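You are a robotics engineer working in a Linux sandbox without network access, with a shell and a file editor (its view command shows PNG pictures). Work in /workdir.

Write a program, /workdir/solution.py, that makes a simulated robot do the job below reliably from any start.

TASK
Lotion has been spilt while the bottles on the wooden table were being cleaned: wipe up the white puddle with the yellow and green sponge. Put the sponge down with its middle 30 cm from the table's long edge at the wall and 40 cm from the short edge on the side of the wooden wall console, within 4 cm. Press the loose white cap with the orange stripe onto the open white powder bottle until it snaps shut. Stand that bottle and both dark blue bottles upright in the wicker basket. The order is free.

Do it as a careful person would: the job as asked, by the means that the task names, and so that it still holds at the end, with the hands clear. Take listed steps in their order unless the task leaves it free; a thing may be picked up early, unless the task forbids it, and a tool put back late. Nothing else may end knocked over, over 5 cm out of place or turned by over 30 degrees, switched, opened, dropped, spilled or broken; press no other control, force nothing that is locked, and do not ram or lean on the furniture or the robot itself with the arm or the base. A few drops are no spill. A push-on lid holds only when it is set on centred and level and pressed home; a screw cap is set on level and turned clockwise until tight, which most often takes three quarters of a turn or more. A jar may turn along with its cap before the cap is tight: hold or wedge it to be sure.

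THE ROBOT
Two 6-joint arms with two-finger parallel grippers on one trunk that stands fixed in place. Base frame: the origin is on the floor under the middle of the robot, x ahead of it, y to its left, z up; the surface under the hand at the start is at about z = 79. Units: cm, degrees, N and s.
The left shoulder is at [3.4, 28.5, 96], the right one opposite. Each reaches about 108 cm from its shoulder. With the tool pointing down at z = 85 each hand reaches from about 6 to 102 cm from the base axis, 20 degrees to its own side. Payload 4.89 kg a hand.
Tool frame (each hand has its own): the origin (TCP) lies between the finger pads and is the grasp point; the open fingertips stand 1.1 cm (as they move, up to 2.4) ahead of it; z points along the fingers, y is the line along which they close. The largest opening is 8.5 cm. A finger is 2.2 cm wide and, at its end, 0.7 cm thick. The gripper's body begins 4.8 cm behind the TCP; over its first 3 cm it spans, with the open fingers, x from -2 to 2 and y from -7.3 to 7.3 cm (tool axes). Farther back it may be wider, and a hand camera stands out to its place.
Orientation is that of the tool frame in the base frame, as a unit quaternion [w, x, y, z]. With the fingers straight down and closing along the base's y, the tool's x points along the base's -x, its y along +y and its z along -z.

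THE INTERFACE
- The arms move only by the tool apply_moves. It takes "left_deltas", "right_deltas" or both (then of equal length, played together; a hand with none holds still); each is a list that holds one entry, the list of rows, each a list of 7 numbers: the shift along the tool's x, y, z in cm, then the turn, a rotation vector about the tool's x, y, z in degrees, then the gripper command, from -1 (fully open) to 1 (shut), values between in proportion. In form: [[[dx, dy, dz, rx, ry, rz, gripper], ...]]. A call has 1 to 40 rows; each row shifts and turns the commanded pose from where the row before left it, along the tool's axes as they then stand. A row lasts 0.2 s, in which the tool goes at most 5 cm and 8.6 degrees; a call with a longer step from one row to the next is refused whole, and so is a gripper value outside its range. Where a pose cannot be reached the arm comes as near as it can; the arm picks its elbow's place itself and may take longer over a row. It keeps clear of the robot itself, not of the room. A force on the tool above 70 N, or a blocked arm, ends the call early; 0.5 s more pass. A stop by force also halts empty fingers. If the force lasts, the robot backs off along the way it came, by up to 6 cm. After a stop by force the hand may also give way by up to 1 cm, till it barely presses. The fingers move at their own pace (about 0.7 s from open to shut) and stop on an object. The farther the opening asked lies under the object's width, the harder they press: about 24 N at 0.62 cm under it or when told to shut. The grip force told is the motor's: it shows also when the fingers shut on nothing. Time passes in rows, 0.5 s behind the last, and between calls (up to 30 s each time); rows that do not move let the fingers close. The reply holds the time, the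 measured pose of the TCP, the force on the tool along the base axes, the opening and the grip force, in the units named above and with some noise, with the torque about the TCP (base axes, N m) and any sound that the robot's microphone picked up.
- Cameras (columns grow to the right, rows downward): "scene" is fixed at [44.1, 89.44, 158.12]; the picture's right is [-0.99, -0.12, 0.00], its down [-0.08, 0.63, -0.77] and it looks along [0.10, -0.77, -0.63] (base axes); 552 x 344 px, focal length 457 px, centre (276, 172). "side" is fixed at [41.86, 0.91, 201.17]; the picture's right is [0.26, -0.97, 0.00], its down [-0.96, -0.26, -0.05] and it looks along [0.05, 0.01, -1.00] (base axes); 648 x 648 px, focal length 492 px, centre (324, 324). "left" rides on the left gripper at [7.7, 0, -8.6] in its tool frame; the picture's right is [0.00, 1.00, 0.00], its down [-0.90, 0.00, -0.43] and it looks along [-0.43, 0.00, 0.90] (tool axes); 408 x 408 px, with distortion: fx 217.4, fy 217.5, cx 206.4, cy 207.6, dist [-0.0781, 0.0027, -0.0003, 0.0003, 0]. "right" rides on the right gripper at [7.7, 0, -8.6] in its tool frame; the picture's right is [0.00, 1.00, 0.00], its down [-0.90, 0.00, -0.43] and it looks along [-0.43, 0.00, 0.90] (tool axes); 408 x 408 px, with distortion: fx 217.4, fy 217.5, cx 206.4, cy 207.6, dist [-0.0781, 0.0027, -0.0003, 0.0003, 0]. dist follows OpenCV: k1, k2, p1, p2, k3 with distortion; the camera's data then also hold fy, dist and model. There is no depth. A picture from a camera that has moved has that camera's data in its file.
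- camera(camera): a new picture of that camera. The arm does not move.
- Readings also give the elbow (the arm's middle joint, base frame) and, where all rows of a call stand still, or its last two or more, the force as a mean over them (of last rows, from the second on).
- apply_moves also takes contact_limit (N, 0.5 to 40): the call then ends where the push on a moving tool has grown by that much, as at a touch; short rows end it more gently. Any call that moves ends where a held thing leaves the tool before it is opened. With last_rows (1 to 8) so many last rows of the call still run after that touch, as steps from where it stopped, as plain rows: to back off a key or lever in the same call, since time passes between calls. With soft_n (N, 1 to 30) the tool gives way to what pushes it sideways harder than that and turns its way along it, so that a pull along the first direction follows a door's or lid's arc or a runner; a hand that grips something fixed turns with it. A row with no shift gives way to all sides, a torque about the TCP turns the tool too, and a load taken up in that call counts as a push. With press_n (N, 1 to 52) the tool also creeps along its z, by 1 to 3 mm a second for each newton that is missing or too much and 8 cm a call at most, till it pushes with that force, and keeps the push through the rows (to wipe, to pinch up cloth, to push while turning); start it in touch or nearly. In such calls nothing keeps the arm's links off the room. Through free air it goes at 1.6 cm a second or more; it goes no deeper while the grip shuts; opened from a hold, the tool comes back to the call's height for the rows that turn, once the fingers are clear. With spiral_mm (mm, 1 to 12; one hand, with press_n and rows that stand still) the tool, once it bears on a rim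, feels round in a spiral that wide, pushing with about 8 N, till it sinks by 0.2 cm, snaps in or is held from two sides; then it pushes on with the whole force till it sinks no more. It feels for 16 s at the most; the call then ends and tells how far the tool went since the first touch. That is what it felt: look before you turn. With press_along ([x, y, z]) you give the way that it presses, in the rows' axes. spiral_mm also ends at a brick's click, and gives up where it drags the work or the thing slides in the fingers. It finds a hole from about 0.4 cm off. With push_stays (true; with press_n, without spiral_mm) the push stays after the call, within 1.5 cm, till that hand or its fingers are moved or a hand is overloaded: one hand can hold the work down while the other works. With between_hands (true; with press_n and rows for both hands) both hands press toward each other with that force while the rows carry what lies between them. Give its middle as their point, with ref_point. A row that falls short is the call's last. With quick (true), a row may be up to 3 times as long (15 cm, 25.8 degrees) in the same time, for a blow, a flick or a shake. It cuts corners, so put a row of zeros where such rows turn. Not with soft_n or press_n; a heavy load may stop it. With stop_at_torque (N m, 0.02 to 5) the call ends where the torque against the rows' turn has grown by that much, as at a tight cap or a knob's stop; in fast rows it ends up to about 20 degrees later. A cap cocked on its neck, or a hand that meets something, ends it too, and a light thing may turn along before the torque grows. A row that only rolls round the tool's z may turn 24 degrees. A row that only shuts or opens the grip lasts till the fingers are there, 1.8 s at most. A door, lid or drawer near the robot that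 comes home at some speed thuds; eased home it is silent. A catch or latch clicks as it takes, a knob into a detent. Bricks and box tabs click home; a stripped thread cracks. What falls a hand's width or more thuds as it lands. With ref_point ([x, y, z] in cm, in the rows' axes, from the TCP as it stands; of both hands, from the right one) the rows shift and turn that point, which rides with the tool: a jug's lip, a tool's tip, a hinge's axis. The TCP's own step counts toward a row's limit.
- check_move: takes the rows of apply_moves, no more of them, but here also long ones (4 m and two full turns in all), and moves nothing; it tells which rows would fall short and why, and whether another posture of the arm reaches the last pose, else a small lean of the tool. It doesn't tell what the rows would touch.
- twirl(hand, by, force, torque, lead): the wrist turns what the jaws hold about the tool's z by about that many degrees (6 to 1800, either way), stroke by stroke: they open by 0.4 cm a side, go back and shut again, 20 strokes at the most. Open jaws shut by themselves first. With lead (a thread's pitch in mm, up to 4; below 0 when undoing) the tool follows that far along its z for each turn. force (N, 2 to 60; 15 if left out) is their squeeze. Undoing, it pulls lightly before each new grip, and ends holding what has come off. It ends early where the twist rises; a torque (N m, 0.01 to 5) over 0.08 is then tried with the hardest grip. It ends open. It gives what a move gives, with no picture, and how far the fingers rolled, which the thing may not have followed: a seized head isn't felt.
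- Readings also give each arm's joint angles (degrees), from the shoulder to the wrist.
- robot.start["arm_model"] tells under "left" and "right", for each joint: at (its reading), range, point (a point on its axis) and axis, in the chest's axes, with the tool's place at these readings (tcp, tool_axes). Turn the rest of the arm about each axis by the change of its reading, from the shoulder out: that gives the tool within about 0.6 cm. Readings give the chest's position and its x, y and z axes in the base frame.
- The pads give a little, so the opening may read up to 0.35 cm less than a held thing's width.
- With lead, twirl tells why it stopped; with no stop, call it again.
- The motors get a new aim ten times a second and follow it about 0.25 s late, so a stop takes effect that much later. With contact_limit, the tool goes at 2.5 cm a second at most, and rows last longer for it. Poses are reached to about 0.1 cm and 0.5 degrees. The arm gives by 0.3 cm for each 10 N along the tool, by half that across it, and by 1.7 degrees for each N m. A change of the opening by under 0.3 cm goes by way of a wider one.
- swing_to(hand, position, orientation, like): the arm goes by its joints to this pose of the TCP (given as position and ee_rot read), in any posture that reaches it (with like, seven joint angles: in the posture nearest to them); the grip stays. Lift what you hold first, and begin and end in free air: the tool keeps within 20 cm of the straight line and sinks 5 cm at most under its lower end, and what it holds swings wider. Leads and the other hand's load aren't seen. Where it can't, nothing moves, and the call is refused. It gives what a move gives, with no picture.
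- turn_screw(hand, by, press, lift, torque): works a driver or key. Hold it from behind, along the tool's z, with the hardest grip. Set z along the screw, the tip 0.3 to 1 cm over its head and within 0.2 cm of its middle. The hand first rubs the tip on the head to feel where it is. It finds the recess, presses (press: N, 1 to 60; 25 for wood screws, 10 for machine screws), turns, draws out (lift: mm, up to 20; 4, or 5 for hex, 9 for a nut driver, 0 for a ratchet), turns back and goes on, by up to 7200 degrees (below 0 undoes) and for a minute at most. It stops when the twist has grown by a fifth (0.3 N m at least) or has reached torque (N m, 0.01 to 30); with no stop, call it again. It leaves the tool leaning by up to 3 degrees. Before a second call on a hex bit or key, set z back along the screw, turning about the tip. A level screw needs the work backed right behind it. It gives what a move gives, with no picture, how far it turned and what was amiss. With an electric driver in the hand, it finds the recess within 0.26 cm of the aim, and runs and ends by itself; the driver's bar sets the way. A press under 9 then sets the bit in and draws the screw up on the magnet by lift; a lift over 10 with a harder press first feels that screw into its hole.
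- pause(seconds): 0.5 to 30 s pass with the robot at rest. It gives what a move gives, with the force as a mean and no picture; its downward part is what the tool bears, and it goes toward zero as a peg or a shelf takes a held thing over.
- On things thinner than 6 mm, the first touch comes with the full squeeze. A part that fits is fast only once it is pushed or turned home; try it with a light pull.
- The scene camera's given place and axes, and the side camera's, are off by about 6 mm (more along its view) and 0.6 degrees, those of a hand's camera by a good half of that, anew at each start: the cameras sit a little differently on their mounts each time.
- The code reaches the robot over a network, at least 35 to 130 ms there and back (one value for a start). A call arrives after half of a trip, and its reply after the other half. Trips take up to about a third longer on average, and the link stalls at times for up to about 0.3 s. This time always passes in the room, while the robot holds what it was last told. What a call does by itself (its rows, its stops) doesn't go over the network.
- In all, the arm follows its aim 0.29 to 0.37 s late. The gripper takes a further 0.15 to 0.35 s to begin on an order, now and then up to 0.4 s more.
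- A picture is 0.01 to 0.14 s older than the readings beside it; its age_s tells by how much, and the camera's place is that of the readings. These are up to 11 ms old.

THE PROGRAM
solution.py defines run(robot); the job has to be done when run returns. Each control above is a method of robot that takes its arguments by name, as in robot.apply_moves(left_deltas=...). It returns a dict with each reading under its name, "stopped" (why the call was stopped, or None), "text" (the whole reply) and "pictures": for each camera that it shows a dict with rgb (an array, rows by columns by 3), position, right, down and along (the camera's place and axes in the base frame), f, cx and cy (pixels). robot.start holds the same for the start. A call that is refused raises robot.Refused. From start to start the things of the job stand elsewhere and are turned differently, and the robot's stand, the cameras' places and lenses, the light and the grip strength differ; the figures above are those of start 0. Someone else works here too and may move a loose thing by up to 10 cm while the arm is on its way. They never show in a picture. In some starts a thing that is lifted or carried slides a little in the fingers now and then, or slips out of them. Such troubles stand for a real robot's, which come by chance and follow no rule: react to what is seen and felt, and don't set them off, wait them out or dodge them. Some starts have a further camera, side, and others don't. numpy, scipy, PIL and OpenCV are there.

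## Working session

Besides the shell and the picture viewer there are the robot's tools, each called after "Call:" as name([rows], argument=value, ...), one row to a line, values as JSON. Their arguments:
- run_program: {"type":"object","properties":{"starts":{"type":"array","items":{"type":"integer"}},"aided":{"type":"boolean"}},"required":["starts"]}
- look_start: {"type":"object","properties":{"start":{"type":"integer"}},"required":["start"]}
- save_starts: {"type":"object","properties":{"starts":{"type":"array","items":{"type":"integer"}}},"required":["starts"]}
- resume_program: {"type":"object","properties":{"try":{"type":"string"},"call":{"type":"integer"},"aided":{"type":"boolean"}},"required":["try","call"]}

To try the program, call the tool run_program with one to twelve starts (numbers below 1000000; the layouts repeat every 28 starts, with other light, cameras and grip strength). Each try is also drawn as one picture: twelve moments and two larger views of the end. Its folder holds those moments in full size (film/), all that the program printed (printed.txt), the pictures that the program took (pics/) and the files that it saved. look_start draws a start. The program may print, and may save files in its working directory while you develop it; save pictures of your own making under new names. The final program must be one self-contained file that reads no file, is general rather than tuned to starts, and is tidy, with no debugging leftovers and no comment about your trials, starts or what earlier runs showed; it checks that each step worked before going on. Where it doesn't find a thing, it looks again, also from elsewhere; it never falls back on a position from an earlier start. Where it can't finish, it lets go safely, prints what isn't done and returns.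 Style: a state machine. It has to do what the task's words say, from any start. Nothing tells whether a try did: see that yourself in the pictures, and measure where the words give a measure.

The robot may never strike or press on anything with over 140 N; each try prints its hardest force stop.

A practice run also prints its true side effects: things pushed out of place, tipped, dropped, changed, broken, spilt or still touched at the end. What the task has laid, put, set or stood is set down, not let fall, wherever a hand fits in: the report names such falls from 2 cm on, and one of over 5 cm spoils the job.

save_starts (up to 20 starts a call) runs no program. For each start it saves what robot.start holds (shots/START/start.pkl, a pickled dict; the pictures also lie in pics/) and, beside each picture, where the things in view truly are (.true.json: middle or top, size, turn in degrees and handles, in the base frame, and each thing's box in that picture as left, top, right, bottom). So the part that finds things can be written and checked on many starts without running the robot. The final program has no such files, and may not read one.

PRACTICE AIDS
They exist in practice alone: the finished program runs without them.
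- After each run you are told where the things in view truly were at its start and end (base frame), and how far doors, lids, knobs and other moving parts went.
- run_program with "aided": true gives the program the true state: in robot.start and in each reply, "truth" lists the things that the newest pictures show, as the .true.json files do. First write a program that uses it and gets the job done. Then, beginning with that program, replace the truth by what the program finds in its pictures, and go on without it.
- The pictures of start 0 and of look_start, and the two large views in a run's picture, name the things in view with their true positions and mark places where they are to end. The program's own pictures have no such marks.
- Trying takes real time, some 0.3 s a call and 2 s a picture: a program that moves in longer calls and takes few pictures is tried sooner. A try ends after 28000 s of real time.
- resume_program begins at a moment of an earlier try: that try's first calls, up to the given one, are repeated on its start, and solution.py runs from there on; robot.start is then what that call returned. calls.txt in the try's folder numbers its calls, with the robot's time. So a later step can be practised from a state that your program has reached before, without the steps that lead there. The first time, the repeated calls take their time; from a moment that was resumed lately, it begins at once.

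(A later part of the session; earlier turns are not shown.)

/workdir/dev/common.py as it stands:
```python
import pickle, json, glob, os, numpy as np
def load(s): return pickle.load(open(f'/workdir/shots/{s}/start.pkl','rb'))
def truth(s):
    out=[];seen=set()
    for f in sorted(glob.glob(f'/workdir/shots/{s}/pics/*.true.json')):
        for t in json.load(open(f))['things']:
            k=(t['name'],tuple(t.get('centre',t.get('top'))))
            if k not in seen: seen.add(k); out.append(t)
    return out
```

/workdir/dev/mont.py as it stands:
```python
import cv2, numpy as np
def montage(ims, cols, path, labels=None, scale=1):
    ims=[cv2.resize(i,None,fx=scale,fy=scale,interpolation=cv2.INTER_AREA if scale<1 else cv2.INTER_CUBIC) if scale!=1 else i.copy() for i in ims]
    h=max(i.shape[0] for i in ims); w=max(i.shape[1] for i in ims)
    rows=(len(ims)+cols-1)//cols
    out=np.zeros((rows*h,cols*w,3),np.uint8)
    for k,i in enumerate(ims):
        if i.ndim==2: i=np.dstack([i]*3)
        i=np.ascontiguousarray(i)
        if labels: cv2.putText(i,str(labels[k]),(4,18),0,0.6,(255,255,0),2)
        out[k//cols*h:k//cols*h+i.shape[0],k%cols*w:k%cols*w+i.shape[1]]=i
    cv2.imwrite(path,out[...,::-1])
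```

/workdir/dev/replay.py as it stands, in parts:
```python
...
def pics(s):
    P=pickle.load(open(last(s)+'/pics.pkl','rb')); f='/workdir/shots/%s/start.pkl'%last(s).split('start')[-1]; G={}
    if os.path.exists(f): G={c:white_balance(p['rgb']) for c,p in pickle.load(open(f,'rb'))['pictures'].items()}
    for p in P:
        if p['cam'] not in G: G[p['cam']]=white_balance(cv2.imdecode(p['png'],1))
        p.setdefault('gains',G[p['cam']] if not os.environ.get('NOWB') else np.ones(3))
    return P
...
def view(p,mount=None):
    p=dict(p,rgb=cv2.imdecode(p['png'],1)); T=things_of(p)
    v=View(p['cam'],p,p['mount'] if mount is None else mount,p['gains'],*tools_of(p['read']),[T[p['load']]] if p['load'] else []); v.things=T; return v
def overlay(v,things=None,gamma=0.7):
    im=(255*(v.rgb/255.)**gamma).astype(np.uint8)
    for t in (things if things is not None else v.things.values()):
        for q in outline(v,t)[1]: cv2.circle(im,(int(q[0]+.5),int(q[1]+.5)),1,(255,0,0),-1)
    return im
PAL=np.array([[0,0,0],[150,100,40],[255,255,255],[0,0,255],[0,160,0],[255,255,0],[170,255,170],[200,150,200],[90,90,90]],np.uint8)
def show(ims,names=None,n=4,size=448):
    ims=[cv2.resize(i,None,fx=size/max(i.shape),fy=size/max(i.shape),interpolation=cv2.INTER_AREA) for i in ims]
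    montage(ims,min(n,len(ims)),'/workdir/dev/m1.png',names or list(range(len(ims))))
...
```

```bash
cd /workdir/dev; cat src/80_job.py; cat debug.py build.py replay.py
```

```text
# ------------------------------------------------------------------ the job

Task = namedtuple("Task", "name state spots delay")
BOTTLES = ("powder bottle", "blue bottle", "other blue bottle")
TRIES, RELAYS, STEPS = 6, 3, 250
HALFWAY = np.array([62.0, 0.0, TABLE_Z])
FEW_DROPS = 0.8


def patches(points):
    """The points in groups that one rub can cover, the largest first; a puddle stays in one piece."""
    groups = fcluster(linkage(points, "single"), 1.0, "distance") if len(points) > 1 else np.ones(len(points), int)
    pieces = sorted((points[groups == k] for k in np.unique(groups)), key=len, reverse=True)
    merged = []
    for piece in pieces:
        near = [k for k, other in enumerate(merged) if np.linalg.norm(other.mean(0) - piece.mean(0)) < 2.5]
        if near:
            merged[near[0]] = np.vstack([merged[near[0]], piece])
        else:
            merged.append(piece)
    return merged


class Job:
    """The state machine: each state does one step, checks it and returns the next state."""

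    def __init__(self, robot):
        self.world = World()
        self.body = Body(robot, self.world)
        self.eyes = Eyes(robot, self.world, self.body)
        self.planner = self.body.planner
        self.task, self.grasp = None, None
        self.tries, self.fell = Counter(), set()
        self.surveys, self.surveys_in_vain = 0, 0
        self.wiped, self.puddle = False, None
        # A refused call, or a fit or plan that breaks down on odd pictures, is met like any other trouble.
        self.troubles = (Trouble, robot.Refused, LookupError, ValueError, cv2.error)

    def run(self):
        state = self.survey
        for _ in range(STEPS):
            try:
                state = state()
            except self.troubles as trouble:
                print("Trouble:", trouble)
                if isinstance(trouble, Dropped):
                    self.fell.add(trouble.name)
                elif self.grasp:
                    self.planner.failures.append(self.grasp)
                self.grasp = None
                state = self.recover
            if state is None:
                break
        self.finish()

    # ---- what is left to do

    @property
    def capped(self):
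        return self.eyes.shapes["powder bottle"] is CAPPED

    def stowed(self, name):
        thing = self.world.things.get(name)
        return thing is not None and thing.upright and self.world.in_basket(thing) and name not in self.fell

    def sponge_laid(self):
        sponge = self.world.things.get("sponge")
        return (sponge is not None and sponge.upright and "sponge" not in self.fell
                and np.linalg.norm((sponge.middle - self.world.table.sponge_goal)[:2]) < 2.6)

    def undone(self):
        """What the task still asks for, in words."""
        if self.world.table is None:
            return ["everything, since the table was not found"]
        checks = [(self.stowed(name), "standing the %s in the basket" % name) for name in BOTTLES]
        checks += [(self.capped, "capping the powder bottle"), (self.wiped, "wiping up the puddle"),
                   (self.sponge_laid(), "putting the sponge in its place")]
        return [words for done, words in checks if not done]

    def tasks(self):
        """The steps that can be taken now; one with a delay comes first only if it is much easier.

        A thing that has fallen is stood up first; one that no grasp gets to its goal is set down halfway.
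        """
        world, things, tasks = self.world, self.world.things, []
        bottle = things.get("powder bottle")
        for name in (name for name in (*BOTTLES, "cap", "sponge") if name in things):
            thing = things[name]
            if not thing.upright:
                rest = FLAT if thing.lean > 135 else UPRIGHT
                tasks.append(Task(name, self.put, functools.partial(table_spots, world, name, thing.middle, rest), -25))
                continue
            if name in BOTTLES and "basket" in things and not self.stowed(name):
                distance = min(np.linalg.norm((thing.middle - arm_base(hand))[:2]) for hand in HANDS)
                tasks += [Task(name, self.put, functools.partial(basket_spots, world, name, slot),
                               0 if thing is bottle else 20 - distance / 12) for slot in free_slots(world, name)]
            elif name == "cap" and bottle and bottle.upright:
                tasks.append(Task(name, self.cap, lambda: seats(things["powder bottle"]),
                                  -15 if self.stowed("powder bottle") else 5))
            elif name == "sponge" and len(world.spill):
                tasks.append(Task(name, self.wipe, lambda: sponge_spots(world.spill.mean(0)), 40))
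            elif name == "sponge" and not self.sponge_laid():
                tasks.append(Task(name, self.put, lambda: sponge_spots(world.table.sponge_goal, 2.0), 40))
            elif not (thing is bottle and "cap" in things):
                continue
            tasks.append(Task(name, self.relay, functools.partial(table_spots, world, name, HALFWAY),
                              100 + 10 * self.tries[name, self.relay]))
        return [task for task in tasks if self.tries[task.name, task.state]
                < (RELAYS if task.state == self.relay else TRIES + 2 * self.tries[task.name, self.relay])]

    def sequel(self, name, spot):
        """What leaving a bottle at this spot adds to the steps after it: its cap, and the other bottles."""
        things, cost = self.world.things, 0.0
        with self.world.supposing(name, spot):
            if name == "powder bottle" and "cap" in things and things["cap"].upright:
                cost += min(self.planner.transfer("cap", seats(things[name])).cost, 200)
            if cost < 200 and self.world.in_basket(things[name]):
                waiting = [other for other in BOTTLES if other != name and other in things and not self.stowed(other)]
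                cost += min(self.planner.packing([other for other in waiting if things[other].upright]), 50)
        return cost

    # ---- the states

    def survey(self):
        """Look over the table; again from other places, if something is not found."""
        self.surveys += 1
        self.surveys_in_vain += 1
        if self.surveys_in_vain > 4:
            return None
        self.eyes.survey(self.surveys - 1)
        lacking = set(self.eyes.shapes) - set(self.world.things) - {"green bottle"}
        if self.surveys_in_vain < 3 and (lacking or not (self.wiped or len(self.world.spill))):
            return self.survey
        return self.choose

    def choose(self):
        """Pick the next step; with none left, the job ends once a survey has borne that out."""
        best = (np.inf, None, None)
        for task in sorted(self.tasks(), key=lambda task: task.delay):
            if task.delay < best[0]:
                cost, grasp, spot = self.planner.transfer(task.name, task.spots())
                if task.name in BOTTLES and task.delay >= 0 and cost + task.delay < best[0]:
                    cost += self.sequel(task.name, spot)
                best = min(best, (cost + task.delay, task, grasp), key=lambda plan: plan[0])
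        _, self.task, self.grasp = best
        if self.task is None:
            return None if self.surveys_in_vain and not self.undone() else self.survey
        self.tries[self.task.name, self.task.state] += 1
        self.surveys_in_vain = 0
        return self.take

    def take(self):
        """Go to the thing, look at it from close by, and grip it."""
        body, eyes, things = self.body, self.eyes, self.world.things
        _, name, hand, planned, width = self.grasp
        hold = inverse(planned) @ things[name].pose
        body.park(other_hand(hand))
        body.set_gap(hand, open_gap(width))
        body.travel(hand, backed(planned, APPROACH))
        if eyes.sharpen(name, eyes.look(hand)).share < 0.35:
            raise Trouble("the %s does not look as it should from close by" % name)
        thing, pose = things[name], things[name].pose @ inverse(hold)
        way_in = np.array([backed(pose, share * APPROACH) for share in (0, 0.4, 0.8)])
        room = self.planner.slack(hand, way_in, open_gap(width), target=name).min()
        if max(gulf(planned, pose) / [1.5, 12]) > 1 or room < -0.4:
            return self.choose
        body.line(hand, way_in[2])
        if body.line(hand, pose, 0.5, still=1, contact_limit=6):
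            body.line(hand, way_in[2])
            raise Trouble("the fingers met something on their way to the %s" % name)
        body.settle(hand, pose, 0.15)
        if missing(thing, eyes.snap(hand), self.world, self.world.others(name)):
            body.line(hand, way_in[2])
            raise Trouble("the %s is not between the fingers" % name)
        body.set_gap(hand, shut_gap(thing.shape, width))
        hold = inverse(body.tools[hand]) @ thing.pose
        hold[1, 3] -= apply(hold, thing.local(pose[None, :3, 3]) * UP)[0, 1]
        body.hold(hand, Load(name, thing.shape, hold))
        if not body.gripping() or (thing.shape is not SPONGE and not -0.7 < body.gaps[hand] - width < 1.6):
            body.let_go()
            raise Trouble("the %s was not gripped" % name)
        return self.task.state

    def lift(self, height=LIFT):
        body = self.body
        body.line(body.hand, raised(body.aims[body.hand], height), 0.75)

    def put(self):
        """Carry the load to one of the task's spots and set it down there.

        One that slides in the fingers as it is lifted is set back and gripped anew.
        """
        body, things, name = self.body, self.world.things, self.task.name
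        standing, gripped = things[name], inverse(body.load.hold)
        self.lift()
        self.eyes.check_load(self.eyes.look(body.hand))
        slid = gulf(gripped, inverse(body.load.hold))[0] > 1.2
        if slid and standing.upright and self.tries[name, self.task.state] < TRIES / 2:
            body.lower()
            things[name] = standing
        else:
            self.set_down(self.task.spots)
        return self.choose

    def relay(self):
        """Set the load down in the middle of the table, where both hands reach it."""
        return self.put()

    def set_down(self, spots):
        body, eyes, world = self.body, self.eyes, self.world
        hand, name, shape = body.hand, body.load.name, body.load.shape
        for _ in range(4):
            pose = self.planner.placing(hand, body.load, body.gaps[hand], spots())[1]
            if pose is None:
                raise Trouble("there is no place for the %s" % name)
            spot = pose @ body.load.hold
            hover = self.planner.hover(shape, spot)
            body.travel(hand, raised(pose, hover))
            before = [thing.middle for thing in world.others(name)]
            eyes.check_load(eyes.look(hand))
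            pose = spot @ inverse(body.load.hold)
            way_down = np.array([raised(pose, share * hover) for share in (0, 0.3, 0.65, 1)])
            if (np.abs(np.subtract(before, [thing.middle for thing in world.others(name)])).max(initial=0) < 1
                    and self.planner.slack(hand, way_down, body.gaps[hand], body.load).min() > -0.3):
                break
        else:
            raise Trouble("the place for the %s does not hold still" % name)
        body.line(hand, way_down[-1])
        touched = body.line(hand, raised(pose, -2.0), 0.5, contact_limit=3.5)
        if not touched or body.tools[hand][2, 3] - pose[2, 3] > 2.0:
            body.line(hand, way_down[-1])
            raise Trouble("the %s did not come to rest where it should" % name)
        body.let_go()
        self.fell.discard(name)
        world.things[name] = Thing(shape, spot)
        eyes.sharpen(name, eyes.look(hand))

    def cap(self):
        """Put the cap on and press it home. It is on when it has snapped, or when a light pull lifts the bottle."""
        body, eyes, world = self.body, self.eyes, self.world
        hand, name = body.hand, "powder bottle"
        for attempt in range(4):
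            self.lift(LIFT / 2)
            if body.laden(hand):
                body.line(hand, raised(body.aims[hand], -LIFT), 0.3, contact_limit=3.5)
                break
            if attempt == 3:
                raise Trouble("the cap does not snap on")
            self.lift(LIFT / 2)
            body.sounds.clear()
            self.seat_cap()
            body.play(hand, [], still=12, press_n=18 + 6 * attempt, press_along=(-body.tools[hand][2, :3]).tolist())
            if body.sounds[-1:] == ["snap"]:
                break
        body.let_go()
        del world.things["cap"], eyes.shapes["cap"]
        eyes.shapes[name] = CAPPED
        world.things[name] = Thing(CAPPED, world.things[name].pose)
        return self.choose

    def seat_cap(self):
        """Line the cap up with the bottle's neck and feel it on."""
        body, eyes, world = self.body, self.eyes, self.world
        hand, name = body.hand, "powder bottle"
        for _ in range(3):
            pose = self.planner.placing(hand, body.load, body.gaps[hand], self.task.spots())[1]
            if pose is None:
                raise Trouble("the cap cannot be brought onto the bottle")
            body.travel(hand, self.planner.lookout(hand, body.load, body.gaps[hand], pose))
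            before = world.things[name]
            views = eyes.look(hand)
            eyes.check_load(views)
            eyes.sharpen(name, views)
            if max(gulf(before.pose, world.things[name].pose) / [1.0, 12]) < 1:
                break
        seat = min(self.task.spots()[0], key=lambda spot: gulf(spot, world.things["cap"].pose)[1])
        body.travel(hand, raised(seat @ inverse(body.load.hold), 3.0))
        for offset in [np.zeros(3)] + [0.3 * flat(angle) for angle in range(0, 360, 60)]:
            pose = shifted(seat @ inverse(body.load.hold), offset)
            body.line(hand, raised(pose, 2.4))
            body.settle(hand, raised(pose, 2.4), 0.08)
            if not body.line(hand, raised(body.aims[hand], -4.0), 0.25, contact_limit=5):
                body.line(hand, raised(pose, 3.0))
                raise Trouble("the cap did not meet the bottle")
            if body.tools[hand][2, 3] - pose[2, 3] < 1.1 or "snap" in body.sounds:
                return
        body.line(hand, raised(pose, 3.0))
        raise Trouble("the cap does not go over the neck")

    def wipe(self):
        """Wipe over the spill, look, go over what is left, and put the sponge in its place."""
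        world = self.world
        self.lift()
        for round_number in range(6):
            if not len(world.spill):
                break
            self.puddle = world.spill.mean(0) if self.puddle is None else self.puddle
            for patch in patches(world.spill)[:5]:
                self.rub(patch)
            traces = self.inspect()
            self.wiped = len(traces) * SPILL_STEP ** 2 < FEW_DROPS
            world.spill = traces[:0] if self.wiped and round_number >= 2 else traces
        self.set_down(lambda: sponge_spots(world.table.sponge_goal, 2.0))
        return self.choose

    def rub(self, patch):
        body, hand = self.body, self.body.hand
        corners = self.planner.stroke(hand, body.load, body.gaps[hand], patch)
        if corners is None:
            raise Trouble("the sponge cannot be brought over the spill")
        body.travel(hand, raised(corners[0], 3))
        if not body.line(hand, raised(corners[0], -1.5), 0.4, contact_limit=3):
            raise Trouble("the sponge did not reach the table")
        depth = body.tools[hand][2, 3] - corners[0][2, 3] - 0.5
        if body.lines(hand, raised(corners, depth), 0.7):
            raise Trouble("the wipe was stopped")
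        self.lift()

    def inspect(self):
        """What is left round the place of the puddle, looking past the sponge from several places."""
        body, hand, radius = self.body, self.body.hand, 15
        azimuth = tool_angles(body.tools[hand])[0]
        traces = seen = False
        for change in (0, 45, -45, 90, -90, 135, -135, 180):
            poses = np.array([tool_pose(self.puddle + 29 * UP + ahead * flat(azimuth + change), azimuth + change)
                              for ahead in (-1, 9, 19)])
            for pose in poses[self.planner.slack(hand, poses, body.gaps[hand], body.load) > 1]:
                body.travel(hand, pose)
                pale, clear, grid = find_traces(self.eyes.snap(hand)[0], self.world, self.puddle, radius)
                traces, seen = traces | pale, seen | clear
            if np.any(seen) and seen[np.linalg.norm(grid - self.puddle, axis=-1) < radius - 3].mean() > 0.85:
                return grid[traces]
        raise Trouble("the wiped place could not be seen")

    def recover(self):
        """Set the load down, if there is one, get the hands clear and look at everything again."""
        body = self.body
        if body.load:
            name = body.load.name
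            self.tries[name] += 1
            if self.tries[name] > 2 * TRIES:
                return None
            if self.tries[name] % 3:
                self.set_down(functools.partial(table_spots, self.world, name, self.world.things[name].middle))
            else:
                body.lower()
        elif body.hand:
            body.back_off(body.hand)
        return self.survey

    def finish(self):
        """Let go of anything still held, get the hands clear and say how the job stands."""
        steps = [self.body.lower] * bool(self.body.load) + [functools.partial(self.body.park, hand) for hand in HANDS]
        for step in steps:
            try:
                step()
            except self.troubles as trouble:
                print("Trouble:", trouble)
        undone = self.undone()
        print("Not done: %s." % "; ".join(undone) if undone else "The job is done.")


def run(robot):
    Job(robot).run()


# ================================================================== DEV ONLY
import pickle as _pk, time as _time, traceback as _tb
_log = open("log.txt", "w")
def _say(*a): print(*a, file=_log, flush=True)
def _r(x, n=2): return np.round(np.asarray(x, float), n).tolist()
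class _Spy:
    def __init__(s, robot):
        if len(robot.start.get("pictures") or ()) < 3:
            robot.start["pictures"] = {c: robot.camera(camera=c)["pictures"][c] for c in ("scene", "side", "left", "right")}
        s._r, s.start, s.Refused, s.pics, s.n, s.last, s.job, s.truth = robot, robot.start, robot.Refused, [], 0, robot.start, None, None
    def camera(s, camera):
        r = s._r.camera(camera=camera); s.n += 1
        p = dict(r["pictures"][camera]); p.update(cam=camera, tag=s.n, truth=r.get("truth"), read={k: v for k, v in s.last.items() if k not in ("pictures", "truth", "text", "arm_model")})
        ok, p["png"] = cv2.imencode(".png", p.pop("rgb"))
        j = s.job
        p["things"] = {n: (t.shape.name, t.pose) for n, t in j.world.things.items()}; p["mount"] = j.eyes.mounts[camera].copy(); p["gains"] = j.eyes.gains[camera]; p["load"] = j.body.load and j.body.load.name
        s.pics.append(p); s.truth = (s.truth if s.pics[-2:][0]["tag"] == s.n - 1 and s.truth else []) + (r.get("truth") or [])
        _say(s.n, "pic", camera, len(s.pics) - 1)
        return r
    def apply_moves(s, **k):
        r = s.last = s._r.apply_moves(**k); s.n += 1
        h = "left" if "left_deltas" in k else "right"
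        _say(s.n, r["time"], h[0], len(k[h + "_deltas"][0]), r[h + "_position"], "F", r.get(h + "_mean force", r[h + "_force"]), "gap", r[h + "_finger_gap"], r[h + "_grip_force"],
             {a: b for a, b in k.items() if "deltas" not in a} or "", (r["stopped"] or "")[:80], r.get("heard", ""))
        return r
def _errs(job, names):
    T = job.body.robot.truth or []
    for n in names:
        t = job.world.things.get(n)
        if t is None: _say("   ", n, "MISSING"); continue
        size = {BLUE: 7.7, POWDER: 7.3, CAPPED: 7.3, CAP: 7.0, BASKET: 34.0, GREEN: 7.4}.get(t.shape)
        c = [x for x in T if "centre" in x and (x.get("size", [0])[0] == size or (t.shape is SPONGE and x["name"] == "sponge"))]
        m = t.pose[:3, 3] + t.pose[:3, 2] * {BLUE: 9.4, CAPPED: 7.35, GREEN: 8.7}.get(t.shape, t.shape.half[2])
        e = ""
        if c:
            x = min(c, key=lambda x: np.linalg.norm(m - x["centre"])); e = f"err {_r(m - x['centre'])} yaw {wrap(t.yaw - x.get('yaw', t.yaw), 180):.0f} truetilt {x.get('tilt')}"
        _say("   ", n, _r(t.middle, 1), f"yaw {t.yaw:.0f} lean {t.lean:.1f}", e)
def _wrap(cls, name, after=None, show=True):
    f = getattr(cls, name)
    def g(self, *a, **k):
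        if show: _say("==", name, self.task.name if cls is Job and self.task else "")
        try: out = f(self, *a, **k)
        except Trouble as t: _say("!!", name, t); raise
        if after: after(self, out, *a)
        return out
    g.__name__ = name; setattr(cls, name, g)
for _n in ("survey", "take", "put", "cap", "wipe", "recover", "seat_cap"):
    if hasattr(Job, _n): _wrap(Job, _n)
_wrap(Job, "choose", lambda s, o: s.task and _say("   plan", s.task.name, s.task.state.__name__, s.grasp.hand, _r(s.grasp.cost, 1), _r(tool_angles(s.grasp.pose), 0), s.grasp.width), False)
_wrap(Eyes, "interpret", lambda s, o, v: (_errs(s.robot.job, s.shapes), _say("    table", _r(s.world.table.pose[:2, 3]), "spill", len(s.world.spill), s.fixed, {k: _r(m, 1) for k, m in s.mounts.items() if k in HANDS})), False)
_wrap(Eyes, "sharpen", lambda s, o, n, v: (_say("    close", _r(o[1:])), _errs(s.robot.job, [n])), False)
_wrap(Eyes, "check_load", lambda s, o, v: (_say("    load", _r(o)), _errs(s.robot.job, [s.body.load.name])), False)
_wrap(Job, "inspect", lambda s, o, *a: _say("    traces", len(o), len(o) and _r(o.mean(0), 1)), False)
def run(robot):
    spy = _Spy(robot); job = spy.job = Job(spy); t0 = _time.process_time()
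    try:
        if "HOOK" in globals(): HOOK(job)
        else: job.run()
    finally:
        _pk.dump(spy.pics, open("pics.pkl", "wb")); print("calls", spy.n, "t", spy.last["time"], "cpu", round(_time.process_time() - t0))
import sys; from data import source
s=source()
if 'final' not in sys.argv:
    s+=open('/workdir/dev/debug.py').read()
    for f in sys.argv[1:]: s+=open('/workdir/dev/'+f).read()
open('/workdir/solution.py','w').write(s); compile(s,'solution.py','exec'); print(len(s.splitlines()),'lines')
"rebuild the world of a run from its first survey"
from data import *
import time
SRC=source(80).replace("        out[good] = np.min([room.min(1) for room in rooms], 0)\n","        out[good] = np.min([room.min(1) for room in rooms], 0); self.rooms=np.array([room.min(1) for room in rooms]).T\n")
exec(SRC)
SH={s.name:s for s in (CAP,POWDER,CAPPED,BLUE,GREEN,SPONGE,BASKET)}
def last(s): return sorted(glob.glob(f'/workdir/runs/*_start{s}'))[-1] if not isinstance(s,str) else '/workdir/runs/'+s
def pics(s):
    P=pickle.load(open(last(s)+'/pics.pkl','rb')); f='/workdir/shots/%s/start.pkl'%last(s).split('start')[-1]; G={}
    if os.path.exists(f): G={c:white_balance(p['rgb']) for c,p in pickle.load(open(f,'rb'))['pictures'].items()}
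    for p in P:
        if p['cam'] not in G: G[p['cam']]=white_balance(cv2.imdecode(p['png'],1))
        p.setdefault('gains',G[p['cam']] if not os.environ.get('NOWB') else np.ones(3))
    return P
def things_of(p): return {n:Thing(SH[s],P) for n,(s,P) in p['things'].items()}
def view(p,mount=None):
    p=dict(p,rgb=cv2.imdecode(p['png'],1)); T=things_of(p)
    v=View(p['cam'],p,p['mount'] if mount is None else mount,p['gains'],*tools_of(p['read']),[T[p['load']]] if p['load'] else []); v.things=T; return v
def overlay(v,things=None,gamma=0.7):
    im=(255*(v.rgb/255.)**gamma).astype(np.uint8)
    for t in (things if things is not None else v.things.values()):
        for q in outline(v,t)[1]: cv2.circle(im,(int(q[0]+.5),int(q[1]+.5)),1,(255,0,0),-1)
    return im
PAL=np.array([[0,0,0],[150,100,40],[255,255,255],[0,0,255],[0,160,0],[255,255,0],[170,255,170],[200,150,200],[90,90,90]],np.uint8)
def show(ims,names=None,n=4,size=448):
    ims=[cv2.resize(i,None,fx=size/max(i.shape),fy=size/max(i.shape),interpolation=cv2.INTER_AREA) for i in ims]
    montage(ims,min(n,len(ims)),'/workdir/dev/m1.png',names or list(range(len(ims))))
class Fake:
    def __init__(s,P): s.start={'pictures':{p['cam']:dict(p,rgb=cv2.imdecode(p['png'],1)) for p in P[:20][::-1]}}; s.start['pictures']={c:s.start['pictures'][c] for c in ('scene','side','left','right') if c in s.start['pictures']}
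def rebuild(s):
    P=pics(s); W=World(); E=Eyes(Fake(P),W,None)
    n=next(i for i,p in enumerate(P) if p['cam']=='side')+1
    V=[view(p,E.mounts[p['cam']]) for p in P[:n]]
    E.sketch([v for v in V if v.by_hand][:8]); E.tune(V); E.interpret(V); return P,W,E,V
def cl(W):
    h=(W.clutter<0).sum(2); im=np.zeros(h.shape+(3,),np.uint8); im[...,0]=np.clip(h*9,0,255); im[...,1]=(h>0)*80
    im=cv2.resize(im,None,fx=5,fy=5,interpolation=cv2.INTER_NEAREST)
    for t in W.things.values():
        q=(np.vstack(t.parts())-W.clutter_origin+.5)[:,1::-1]*5; cv2.polylines(im,[cv2.convexHull(q.astype(np.int32))],True,(255,255,255))
    for q in (W.spill-W.clutter_origin+.5)[:,1::-1]*5: im[int(q[1]),int(q[0])]=(0,255,255)
    return im[::-1,::-1].copy()
if __name__=='__main__':
    P=pics(int(sys.argv[1]) if sys.argv[1].isdigit() else sys.argv[1]); idx=list(map(int,sys.argv[2:])); show([overlay(view(P[i])) for i in idx],idx)
```

```bash
cd /workdir/dev; cat src/30_arm.py src/40_view.py src/45_world.py; cat ed.py lg.py t_slide.py
```

```text
# ------------------------------------------------------------------ the arms

UPPER_ARM, FOREARM, WRIST_OFFSET, WRIST_LINK, TOOL_LENGTH = 42.5, 39.2, 13.4, 10.0, 24.21
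JOINT_LOW = np.array([-160, -85, 12, -58, 14, -168])
JOINT_HIGH = np.array([160, 105, 158, 265, 166, 168])
OPEN = 8.5
CAMERA_IN_TOOL = np.array([7.7, 0.0, -8.6])


def other_hand(hand):
    return HANDS[hand == "left"]


def arm_base(hand):
    return np.array([6.0, 42.0 * SIDE[hand], 96.0])


def solve_arm(hand, poses):
    """Elbow-up inverse kinematics for a stack of tool poses.

    Gives the joint angles, whether they are within reach and range, and the links as
    (start, end, radius). The right arm is the mirror image of the left one.
    """
    mirror = np.array([1, SIDE[hand], 1])
    x, z = poses[:, :3, 0] * mirror, poses[:, :3, 2] * mirror
    wrist = (poses[:, :3, 3] - arm_base(hand)) * mirror - TOOL_LENGTH * z
    radius = np.hypot(wrist[:, 0], wrist[:, 1])
    swing = np.arctan2(wrist[:, 1], wrist[:, 0]) + np.arcsin(np.minimum(WRIST_OFFSET / radius, 1))
    out = np.stack([np.cos(swing), np.sin(swing), 0 * swing], 1)
    across = np.cross(UP, out)
    link = np.cross(z, across)
    link /= np.linalg.norm(link, axis=1, keepdims=True) + 1e-9
    end = wrist - WRIST_LINK * link
    reach = (end * out).sum(1)
    bend = np.arccos(np.clip((reach ** 2 + end[:, 2] ** 2 - UPPER_ARM ** 2 - FOREARM ** 2)
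                             / (2 * UPPER_ARM * FOREARM), -1, 1))
    lift = np.arctan2(reach, end[:, 2]) - np.arctan2(FOREARM * np.sin(bend), UPPER_ARM + FOREARM * np.cos(bend))
    pitch = np.arctan2(-link[:, 2], (link * out).sum(1))
    joints = np.degrees(np.stack([-swing, lift, bend, lift + bend - pitch,
                                  np.arccos(np.clip(-(across * z).sum(1), -1, 1)),
                                  np.arctan2((np.cross(link, x) * z).sum(1), -(link * x).sum(1))], 1))
    good = ((joints > JOINT_LOW) & (joints < JOINT_HIGH)).all(1) & (radius > 19)
    elbow = UPPER_ARM * (out * np.sin(lift)[:, None] + UP * np.cos(lift)[:, None])
    links = [(-4 * across, -16 * across, 6.2), (-0.025 * elbow - 14 * across, elbow - 14 * across, 6.8),
             (elbow - 15 * across, elbow, 6.2), (elbow - 0.7 * across, end + 12.7 * across, 5.2),
             (end + 15 * across, end, 4.8), (end - 2.5 * link, wrist, 4.6), (wrist - 2.5 * z, wrist + 11 * z, 4.4)]
    return joints, good, [(a * mirror + arm_base(hand), b * mirror + arm_base(hand), r) for a, b, r in links]


def link_balls(links):
    """Centres (pose, ball, 3) and radii of balls that fill the links."""
    counts = (3, 10, 3, 10, 4, 4, 4)
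    centres = [a[:, None] + (b - a)[:, None] * np.linspace(0, 1, n)[:, None] for (a, b, _), n in zip(links, counts)]
    return np.concatenate(centres, 1), np.repeat([r for _, _, r in links], counts)


def finger_reach(gap):
    """How far the fingertips stand ahead of the TCP at this opening."""
    return np.interp(gap, [0, 2, 4, 6.4, OPEN], [2.4, 2.35, 2.15, 1.7, 1.1])


def gripper_blocks(gap):
    """The gripper as blocks in the tool frame, each given by two cross-sections (x0, x1, y0, y1, z)."""
    g, tip = gap / 2, finger_reach(gap)
    knuckle = 5.9 + 0.16 * gap
    finger = [((-1.1, 1.1, g, g + 0.8, tip), (-1.1, 1.1, g, g + 1.25, tip - 3.8)),
              ((-1.4, 1.4, g + 0.2, g + 2.3, tip - 3.8), (-1.9, 1.9, g - 0.2, g + 3.0, tip - 5.0)),
              ((-1.9, 1.9, g - 0.2, g + 3.0, tip - 5.0), (-1.9, 1.9, 1.0, knuckle, -8.3))]
    other = [tuple((x0, x1, -y1, -y0, z) for x0, x1, y0, y1, z in block) for block in finger]
    body = [((-1.8, 1.8, -1.8, 1.8, -5.8), (-2, 2, -4.2, 4.2, -7.5)),
            ((-2, 2, -4.2, 4.2, -7.5), (-3.6, 3.6, -3.8, 3.8, -9.6)),
            ((-3.6, 3.6, -3.8, 3.8, -9.6), (-3.6, 3.6, -3.6, 3.6, -14.2)),
            ((-5.8, -3.2, -2.2, 2.2, -7.6), (-5.8, -3.2, -2.2, 2.2, -12.5)),
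            ((5.9, 9.2, -1.7, 1.7, -7.7), (4.0, 10.2, -1.7, 1.7, -12.3)),
            ((-2, 2, -2.2, 2.2, -4.8), (-2, 2, -2.2, 2.2, -5.8))]
    return finger + other + body


def block_points(block, counts=(2, 2, 2)):
    """A grid of points on the faces of a block."""
    u, v, w = (g.ravel() for g in np.meshgrid(*(np.linspace(0, 1, n) for n in counts)))
    x0, x1, y0, y1, z = (np.outer(block[0], 1 - w) + np.outer(block[1], w))
    points = np.stack([x0 + (x1 - x0) * u, y0 + (y1 - y0) * v, z], 1)
    return points[(u % 1 == 0) | (v % 1 == 0) | (w % 1 == 0)]


@functools.lru_cache(maxsize=None)
def gripper_points(gap):
    counts = [(3, 2, 4), (3, 3, 2), (3, 3, 3)] * 2 + [(3, 4, 2), (4, 4, 2), (4, 4, 3), (2, 3, 3), (3, 3, 3), (5, 3, 1)]
    return np.vstack([block_points(block, n) for block, n in zip(gripper_blocks(gap), counts)])


# ------------------------------------------------------------------ pictures

UNSEEN, WOOD, WHITE, NAVY, LEAF, YELLOW, PALE, WICKER, OTHER = range(9)
COLOURS = {"white": [WHITE], "blue": [NAVY], "pale": [WHITE, PALE], "sponge": [LEAF, YELLOW], "wicker": [WICKER]}
WOOD_WARMTH = 0.385


def grown(mask, pixels):
    """A mask made wider (or narrower, below 0) by that many pixels."""
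    if pixels:
        disc = cv2.getStructuringElement(cv2.MORPH_ELLIPSE, (2 * abs(pixels) + 1,) * 2)
        mask = (cv2.dilate if pixels > 0 else cv2.erode)(mask.astype(np.uint8), disc)
    return mask > 0


def tints(rgb):
    """For each pixel: how much redder than green and how much greener than blue it is (as logs), and its green."""
    red, green, blue = np.moveaxis(cv2.GaussianBlur(rgb[..., :3].astype(np.float32), (0, 0), 0.8) + 4, -1, 0)
    return np.log(red / green), np.log(green / blue), green


def white_balance(rgb):
    """Gains that take a camera's colour cast out: the wood sets the one for red, grey things the one for blue."""
    warm, yellow, green = tints(rgb)
    wood = (yellow > 0.6) & (warm > 0.05)
    red = WOOD_WARMTH - np.median(warm[wood]) if wood.mean() > 0.05 else 0.0
    grey = (np.abs(warm + red + 0.05) < 0.08) & (np.abs(yellow) < 0.35) & (green > 40)
    blue = np.median(yellow[grey]) - 0.02 if grey.mean() > 0.03 else 0.0
    return np.exp([red, 0.0, blue])


def sort_colours(rgb):
    """The colour class of each pixel, and its brightness as against the wood in the same picture."""
    warm, yellow, green = tints(rgb)
    wood = (yellow > 0.64) & (warm > 0.24) & (warm < 0.7)
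    light = green / (np.median(green[wood]) if wood.sum() > 500 else 85)
    grain = cv2.blur(np.abs(np.log(green / cv2.blur(green, (7, 7)))), (7, 7))
    wood |= (yellow > 0.4) & (warm > 0.29) & (warm < 0.6) & (grain < 0.03) & (light > 0.5)
    wicker = (warm > 0.08) & (warm < 0.4) & (yellow > 0.16) & (yellow < 0.64) & (light < 1.7)
    bluish = (yellow < -0.04) & (warm > -0.4) & (warm < 0.3) & (light > 0.12)
    navy = bluish & (yellow < -0.28)
    navy |= bluish & (warm > 0.04) & (light < 0.8) & grown(navy, 8)
    classes = [(WOOD, wood),
               (NAVY, grown(grown(navy, 2), -2)),
               (WHITE, (np.abs(warm) < 0.19) & (np.abs(yellow - 0.04) < 0.2) & (light > 0.8)),
               (LEAF, (warm < -0.25) & (yellow > 0.05)),
               (YELLOW, (warm < 0.24) & (yellow > 0.55)),
               (PALE, (warm < 0.02) & (yellow > 0.2) & (light > 0.8)),
               (WICKER, cv2.blur(wicker.astype(np.float32), (5, 5)) > 0.5)]
    return np.select([mask for _, mask in classes], [label for label, _ in classes], OTHER).astype(np.uint8), light


class View:
    """One picture as a pinhole camera sees it, with the robot itself masked out."""

    def __init__(self, name, picture, mount, gains, tools, gaps, carried=()):
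        self.name, self.mount, self.by_hand = name, mount, name in HANDS
        self.given = frame(np.array([picture[k] for k in ("right", "down", "along")], float).T, picture["position"])
        self.pose = self.given @ frame(rotation_of(mount[3:]), mount[:3])
        self.focal = float(picture["f"])
        self.centre = np.array([picture["cx"], picture["cy"]], float) - 0.5
        rgb = np.clip(picture["rgb"][..., :3] * gains + 0.5, 0, 255).astype(np.uint8)
        inside = np.ones(rgb.shape[:2], np.uint8)
        if picture.get("dist") is not None:
            border = 20
            lens = np.array([[self.focal, 0, self.centre[0]], [0, picture.get("fy", self.focal), self.centre[1]],
                             [0, 0, 1]])
            self.centre += border
            ideal = np.array([[self.focal, 0, self.centre[0]], [0, self.focal, self.centre[1]], [0, 0, 1]])
            size = (rgb.shape[1] + 2 * border, rgb.shape[0] + 2 * border)
            maps = cv2.initUndistortRectifyMap(lens, np.array(picture["dist"], float), None, ideal, size, cv2.CV_32F)
            rgb = cv2.remap(rgb, *maps, cv2.INTER_CUBIC, borderMode=cv2.BORDER_REPLICATE)
            inside = cv2.remap(inside, *maps, cv2.INTER_NEAREST)
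        self.rgb, self.size = rgb, rgb.shape[:2]
        self.colours, self.light = sort_colours(rgb)
        self.colours[(inside == 0) | self.robot_mask(tools, gaps)] = UNSEEN
        self.carried = self.silhouette([part for thing in carried for part in thing.parts()], 5)
        self.masks = {}

    def remount(self):
        self.pose = self.given @ frame(rotation_of(self.mount[3:]), self.mount[:3])

    def project(self, points):
        """Pixel places and depths of points."""
        local = (points - self.pose[:3, 3]) @ self.pose[:3, :3]
        depth = np.maximum(local[..., 2], 0.5)
        return local[..., :2] * (self.focal / depth)[..., None] + self.centre, local[..., 2]

    def lookup(self, image, points):
        """What an image of this view holds where the points appear; 0 outside of it."""
        pixels, depth = self.project(points)
        return self.at(image, pixels) * (depth > 1)

    def at(self, image, pixels):
        column, row = np.moveaxis(np.rint(np.clip(pixels, -1, 5000)).astype(np.intp), -1, 0)
        inside = (column >= 0) & (column < self.size[1]) & (row >= 0) & (row < self.size[0])
        return image[row * inside, column * inside] * inside

    def silhouette(self, parts, grow=0):
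        """Mask of the convex hulls of these sets of points."""
        mask = np.zeros(self.size, np.uint8)
        for part in parts:
            pixels, depth = self.project(part)
            if depth.max() > 1:
                hull = cv2.convexHull(np.rint(np.clip(pixels[depth > 1], -4000, 4000) * 16).astype(np.int32))
                cv2.fillConvexPoly(mask, hull, 1, shift=4)
        return grown(mask, grow)

    def robot_mask(self, tools, gaps):
        mask = np.zeros(self.size, bool)
        for hand, tool in tools.items():
            blocks = [apply(tool, block_points(block)) for block in gripper_blocks(gaps[hand])]
            if hand == self.name:
                dark = (self.colours == OTHER) | (self.light < 0.45) & (self.colours != NAVY)
                near = self.silhouette(blocks[:8], 14)
                near[-90:] = True
                mask |= self.silhouette(blocks[:8], 1) | grown(near & grown(grown(dark, -1), 1), 2)
                continue
            arm = self.silhouette(blocks, 6).astype(np.uint8)
            centres, radii = link_balls(solve_arm(hand, tool[None])[2])
            arm |= (np.linalg.norm(centres[0] - self.pose[:3, 3], axis=1) < 2.2 * radii).any()
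            for pixel, depth, radius in zip(*self.project(centres[0]), radii + 1.8):
                if depth > 1.5 * radius and np.abs(pixel).max() < 3000:
                    slant = np.sqrt(1 + ((pixel - self.centre) ** 2).sum() / self.focal ** 2)
                    cv2.circle(arm, tuple(map(int, pixel)), int(self.focal * radius * slant / depth), 1, -1)
            mask |= (arm > 0) & ((self.colours != WOOD) | (self.light < 0.5))
        return mask

    def match(self, colour, table, held=False):
        """1 where the picture has this colour, -1 where it has another and 0 where it cannot tell.

        Beyond the table, white things cannot be told from the wall.
        """
        if (colour, held) not in self.masks:
            own = np.isin(self.colours, COLOURS[colour])
            known = (self.colours != UNSEEN) & (held | ~self.carried)
            if WHITE in COLOURS[colour]:
                known &= self.silhouette([table.outline(-1.0)]) | ~(own | (self.colours == OTHER))
            self.masks[colour, held] = (np.where(own, 1, -1) * known).astype(np.int8)
        return self.masks[colour, held]


# ------------------------------------------------------------------ the model of the table

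class Table:
    """The table top: its middle, with x toward the wall and y away from the console."""

    def __init__(self, pose):
        self.pose, self.half = pose, np.array(TABLE_SIZE) / 2

    def local(self, points):
        return (points - self.pose[:3, 3]) @ self.pose[:3, :3]

    def outline(self, margin=0.0):
        """Points round the edge of the top."""
        t = np.linspace(-1, 1, 12)
        edge = np.vstack([np.stack([t, 0 * t + side], 1)[:, ::order] for side in (-1, 1) for order in (-1, 1)])
        return apply(self.pose, np.append(edge * (self.half + margin), 0 * edge[:, :1], 1))

    def inset(self, points):
        """How far the points lie inside the edge."""
        return (self.half - np.abs(self.local(points)[..., :2])).min(-1)

    def distance(self, points):
        """Distance of points from the table and from the wall behind it."""
        local = self.local(points)
        return np.minimum(np.maximum(local[..., 2], -self.inset(points)), self.half[0] + 0.8 - local[..., 0])

    @property
    def sponge_goal(self):
        return apply(self.pose, np.array([[self.half[0] - SPONGE_FROM_WALL, SPONGE_FROM_END - self.half[1], 0]]))[0]


def level_grid(low, high, step, heights=(TABLE_Z,)):
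    """Points (height, x, y, 3) of a level grid."""
    z, x, y = np.meshgrid(heights, np.arange(low[0], high[0], step), np.arange(low[1], high[1], step), indexing="ij")
    return np.stack([x, y, z], -1).astype(np.float32)


class World:
    """What the robot knows: the table, the things it has a shape for, and the room taken by all else."""

    def __init__(self):
        self.fixed_cameras = []
        self.table = None
        self.things = {}
        self.lost = set()
        self.spill = np.zeros((0, 3))
        self.clutter = None
        self.clutter_origin = None

    def others(self, *names):
        return [thing for name, thing in self.things.items() if name not in names]

    @contextlib.contextmanager
    def supposing(self, name, pose):
        """Have a thing at another pose for a while, to think ahead."""
        standing = self.things[name]
        self.things[name] = Thing(standing.shape, pose)
        yield
        self.things[name] = standing

    def in_basket(self, thing):
        return thing.shape is not BASKET and "basket" in self.things and self.things["basket"].holds(thing.middle)

    def ground(self, point):
        basket = self.things.get("basket")
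        return TABLE_Z + (BASKET_FLOOR if basket is not None and basket.holds(point) else 0.0)

    def clutter_distance(self, points):
        cells = np.rint(points - self.clutter_origin).astype(np.intp)
        inside = np.clip(cells, 0, np.array(self.clutter.shape) - 1)
        return self.clutter[inside[..., 0], inside[..., 1], inside[..., 2]] + np.abs(cells - inside).max(-1)

    def distance(self, points, skip=(), enough=8.0):
        """Distance of points from everything but the table and the named things, cut off at enough."""
        out = np.minimum(self.clutter_distance(points), enough)
        for thing in self.others(*skip):
            near = ((points - thing.middle) ** 2).sum(-1) < (np.linalg.norm(thing.shape.half) + enough) ** 2
            if near.any():
                out[near] = np.minimum(out[near], thing.distance(points[near]))
        return out


import glob
def sub(n,a,b,cnt=1):
    f=glob.glob(f'/workdir/dev/src/{n}_*.py')[0]; s=open(f).read()
    assert a in s,('NOT FOUND',n,a[:60]); open(f,'w').write(s.replace(a,b) if cnt==0 else s.replace(a,b,cnt))
def between(n,a,b,new):
    f=glob.glob(f'/workdir/dev/src/{n}_*.py')[0]; s=open(f).read()
    i=s.index(a); j=s.index(b,i+1) if b else len(s); open(f,'w').write(s[:i]+new+s[j:])
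"short log: python lg.py START [from]"
import sys,glob,re
for s in sys.argv[1:]:
    d=sorted(glob.glob(f'/workdir/runs/*_start{s}'))[-1]; print('####',d[-12:]); insurvey=False
    for i,l in enumerate(open(d+'/log.txt').read().splitlines(),1):
        if l.startswith('=='): insurvey='survey' in l
        m=re.search(r'lean ([\d.]+) err (\[.*\]) yaw (\S+) truetilt (\S+)',l)
        odd=(m and (abs(float(m[1])-float(m[4].replace('None','0')))>8 or max(map(abs,eval(m[2])))>1.0 or (insurvey and float(m[1])>1))) or 'MISSING' in l
        low=re.match(r'    (close \[|load )([-\d.]+)',l)
        if l.startswith(('!!','   plan','== survey')) or odd or (low and float(low[2])<0.6) or re.search('70 N|thud|pop|blocked',l) or ('traces' in l and 'traces 0' not in l): print(i,l[:170])
import glob,re,numpy as np
n=0; runs=0
for f in sorted(glob.glob('/workdir/runs/*/log.txt')):
    if 'HOOK' in open(f.replace('log.txt','solution.py')).read().split('def run(robot):')[-1].split('finally')[-1]: continue
    L=open(f).read().splitlines(); runs+=1
    for i,l in enumerate(L):
        m=re.match(r'== (put|cap|wipe) (.*)',l)
        if not m: continue
        mv=lambda s:re.match(r'\d+ [\d.]+ [lr] \d+ \[(.*?)\] F \[(.*?)\] gap ([\d.]+) ([-\d.]+)',s)
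        g=mv(L[i-1])
        if not g: continue
        z0=float(g[1].split(',')[2]); gap0=float(g[3]); n+=1
        seq=[]
        for s in L[i+1:]:
            if s.startswith(('==','   plan','!!')) and 'seat_cap' not in s: break
            k=mv(s)
            if k and float(k[4])>1.5: seq.append((float(k[1].split(',')[2]),float(k[2].split(',')[2]),float(k[3]),'stopped' in s))
        if not seq: print(f[14:27],l,'lost at once'); continue
        dg=max(abs(s[2]-gap0) for s in seq)
        end=[s for s in seq if s[3]]
        dz=end[-1][0]-z0-0.8 if end and m[1]=='put' else 0
        if m[1]!='wipe' and (dg>0.12 or abs(dz)>0.45): print(f[14:27],l,'gap0',gap0,'dz %.2f'%dz,[(s[1],s[2]) for s in seq][:6])
print(n,'carries in',runs,'runs')
```

```bash
cd /workdir/dev; ls ../runs | tr '\n' ' ' | fold -w 200; grep -n -B4 -A1 "load " ../runs/028_start513/log.txt | cut -c1-170 | head -80; cat data.py
```

```text
003_start0 004_start8 005_start36 006_start36 007_start36 008_start36 009_start58 009_start59 009_start60 009_start62 009_start65 009_start66 010_start100 010_start101 010_start102 010_start103 011_st
art100 011_start104 011_start105 011_start106 012_start107 012_start108 012_start109 012_start110 012_start111 012_start112 012_start113 012_start114 012_start115 012_start116 012_start117 012_start11
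8 013_start100 013_start108 013_start111 013_start114 014_start100 014_start107 014_start115 014_start117 015_start107 015_start108 015_start111 015_start114 015_start115 015_start116 015_start117 015
_start119 015_start120 015_start121 015_start122 015_start123 016_start107 017_start200 017_start201 017_start202 017_start203 017_start204 017_start205 017_start206 017_start219 018_start300 018_star
t301 018_start302 018_start304 019_start303 019_start305 019_start306 019_start312 019_start313 019_start314 019_start317 019_start320 019_start323 019_start326 019_start327 019_start331 021_start303 
021_start308 021_start309 021_start311 021_start315 021_start316 021_start318 021_start321 021_start324 021_start325 021_start331 021_start334 025_start308 025_start401 025_start403 025_start404 025_s
tart406 025_start409 025_start412 025_start413 025_start414 025_start416 025_start419 025_start422 026_start107 026_start120 026_start203 026_start414 026_start422 026_start460 026_start461 026_start4
62 026_start463 026_start464 026_start465 026_start471 027_start504 027_start505 027_start506 027_start507 027_start508 027_start509 027_start510 027_start511 027_start512 027_start513 027_start514 02
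7_start515 028_start513 029_start512 52-== put powder bottle
53-39 82.4 r 5 [100.63, -11.3, 94.23] F [0.4, -0.1, -1.6] gap 4.02 39.8   
54-40 pic side 17
55-41 pic right 18
56:    load 0.69
57-    powder bottle [104.0, -13.3, 88.9] yaw 146 lean 41.2 err [3.49, -2.14, -0.43] yaw -3 truetilt 0
--
73-== put powder bottle
74-53 103.8 r 5 [100.54, -11.31, 94.2] F [-0.2, -0.3, -1.8] gap 4.0 40.1   
75-54 pic side 22
76-55 pic right 23
77:    load 0.69
78-    powder bottle [103.9, -13.3, 88.9] yaw 144 lean 41.2 err [3.44, -2.04, -0.54] yaw -5 truetilt 0
--
94-== put powder bottle
95-67 125.7 r 5 [100.24, -11.13, 94.26] F [0.6, 0.2, -2.0] gap 3.98 39.9   
96-68 pic side 27
97-69 pic right 28
98:    load 0.71
99-    powder bottle [100.2, -11.2, 89.5] yaw 149 lean 0.6 err [0.04, -0.08, 0.1] yaw 0 truetilt 0
100-70 133.8 r 30 [37.53, -0.53, 122.84] F [-0.2, 0.5, -1.4] gap 3.98 40.1   
101-71 140.6 r 30 [34.55, 16.11, 105.76] F [0.0, -0.2, -1.8] gap 3.98 39.5   
102-72 pic side 29
103-73 pic right 30
104:    load 0.67
105-    powder bottle [36.0, 16.1, 101.6] yaw -4 lean 18.2 err [1.4, -0.1, 0.82] yaw 1 truetilt 1
--
133-== seat_cap cap
134-94 188.8 l 25 [35.62, 15.75, 100.76] F [0.0, 0.1, -0.5] gap 4.06 40.4   
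135-95 pic side 36
136-96 pic left 37
137:    load 0.88
138-    cap [35.6, 15.8, 99.7] yaw 171 lean 0.8 err [0.08, 0.04, 0.02] yaw -0 truetilt 0
--
163-== put blue bottle
164-115 232.9 r 5 [85.84, -11.49, 99.55] F [0.0, 0.6, -3.4] gap 4.08 39.9   
165-116 pic side 41
166-117 pic right 42
167:    load 0.92
168-    blue bottle [85.8, -11.5, 91.8] yaw 58 lean 0.7 err [0.01, 0.03, 0.04] yaw -0 truetilt 0
169-118 240.8 r 32 [33.71, 6.61, 110.69] F [-0.3, 0.1, -2.6] gap 4.08 39.7   
170-119 pic side 43
171-120 pic right 44
172:    load 0.84
173-    blue bottle [33.5, 6.6, 102.4] yaw -5 lean 1.5 err [-0.14, 0.14, -0.5] yaw -1 truetilt 0
--
195-== put other blue bottle
196-136 271.2 r 5 [77.76, -31.91, 99.51] F [-0.6, 0.7, -3.8] gap 4.09 39.4   
197-137 pic side 50
198-138 pic right 51
199:    load 0.94
200-    other blue bottle [77.9, -31.9, 91.6] yaw 122 lean 1.6 err [0.24, -0.07, -0.19] yaw -1 truetilt 0
201-139 278.5 r 29 [65.09, 1.32, 118.52] F [0.1, 0.4, -3.0] gap 4.09 39.6   
202-140 285.0 r 28 [35.58, 25.82, 111.34] F [-0.1, 0.6, -2.3] gap 4.09 39.2   
203-141 pic side 52
204-142 pic right 53
205:    load 0.89
206-    other blue bottle [35.7, 25.7, 103.7] yaw -4 lean 1.0 err [0.19, -0.08, 0.02] yaw -0 truetilt 2
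--
242-    traces 0 0
243-171 357.4 r 20 [74.46, -19.71, 85.96] F [0.4, 0.3, -0.8] gap 4.15 7.3   
244-172 pic side 62
245-173 pic right 63
246:    load 0.84
247-    sponge [74.4, -19.6, 83.8] yaw -1 lean 5.1 err [-0.11, 0.05, -0.25] yaw 0 truetilt None
import sys,glob,pickle,json,numpy as np,cv2,os
sys.path.insert(0,'/workdir/dev')
from common import load,truth
from mont import montage
def source(upto=99):
    return ''.join(open(f).read() for f in sorted(glob.glob('/workdir/dev/src/*.py')) if int(os.path.basename(f)[:2])<=upto)
def tools_of(r):
    from scipy.spatial.transform import Rotation
    T={}
    for h in('left','right'):
        w,x,y,z=r[h+'_ee_rot']; M=np.eye(4); M[:3,:3]=Rotation.from_quat([x,y,z,w]).as_matrix(); M[:3,3]=r[h+'_position']; T[h]=M
    return T,{h:r[h+'_finger_gap'] for h in T}
GREENS={}
def layout(s):
    "true things of a layout as (kind,x,y,yaw)"
    s%=28; T=truth(s)+(truth(s+28) if s<12 else [])
    f='/workdir/dev/extra.json'
    if os.path.exists(f): T+=json.load(open(f)).get(str(s),[])
    out={}; tab=[t for t in T if t['name']=='wooden table'][0]['top']
    for t in T:
        k={7.7:'blue',7.4:'green',7.3:'powder',34.0:'basket'}.get(t.get('size',[0])[0])
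        if t['name']=='flip lid': k='green'; t=dict(t,yaw=-90)
        if t['name']=='sponge':
            c=np.array(t['corners'])[:,:2]; e=np.roll(c,1,0)-c; e=e[np.argmax(np.hypot(*e.T))]; k='sponge'; t=dict(t,yaw=np.degrees(np.arctan2(e[1],e[0])))
        if k: out[k,round(t['centre'][0]),round(t['centre'][1])]=(k,*t['centre'][:2],t['yaw'])
    return list(out.values())+[('cap',tab[0]+7,tab[1]-3,-90)],tab
```

```bash
cd /workdir/dev; cat > t_x.py <<'E'
from replay import *
P=pics('028_start513')
ims=[];n=[]
for i in (16,18,17,30):
    v=view(P[i]); ims+= [overlay(v), PAL[v.colours]]; n+=[i,i]
show(ims,n,4,420)
E
python t_x.py
```

```text
(no output)
```

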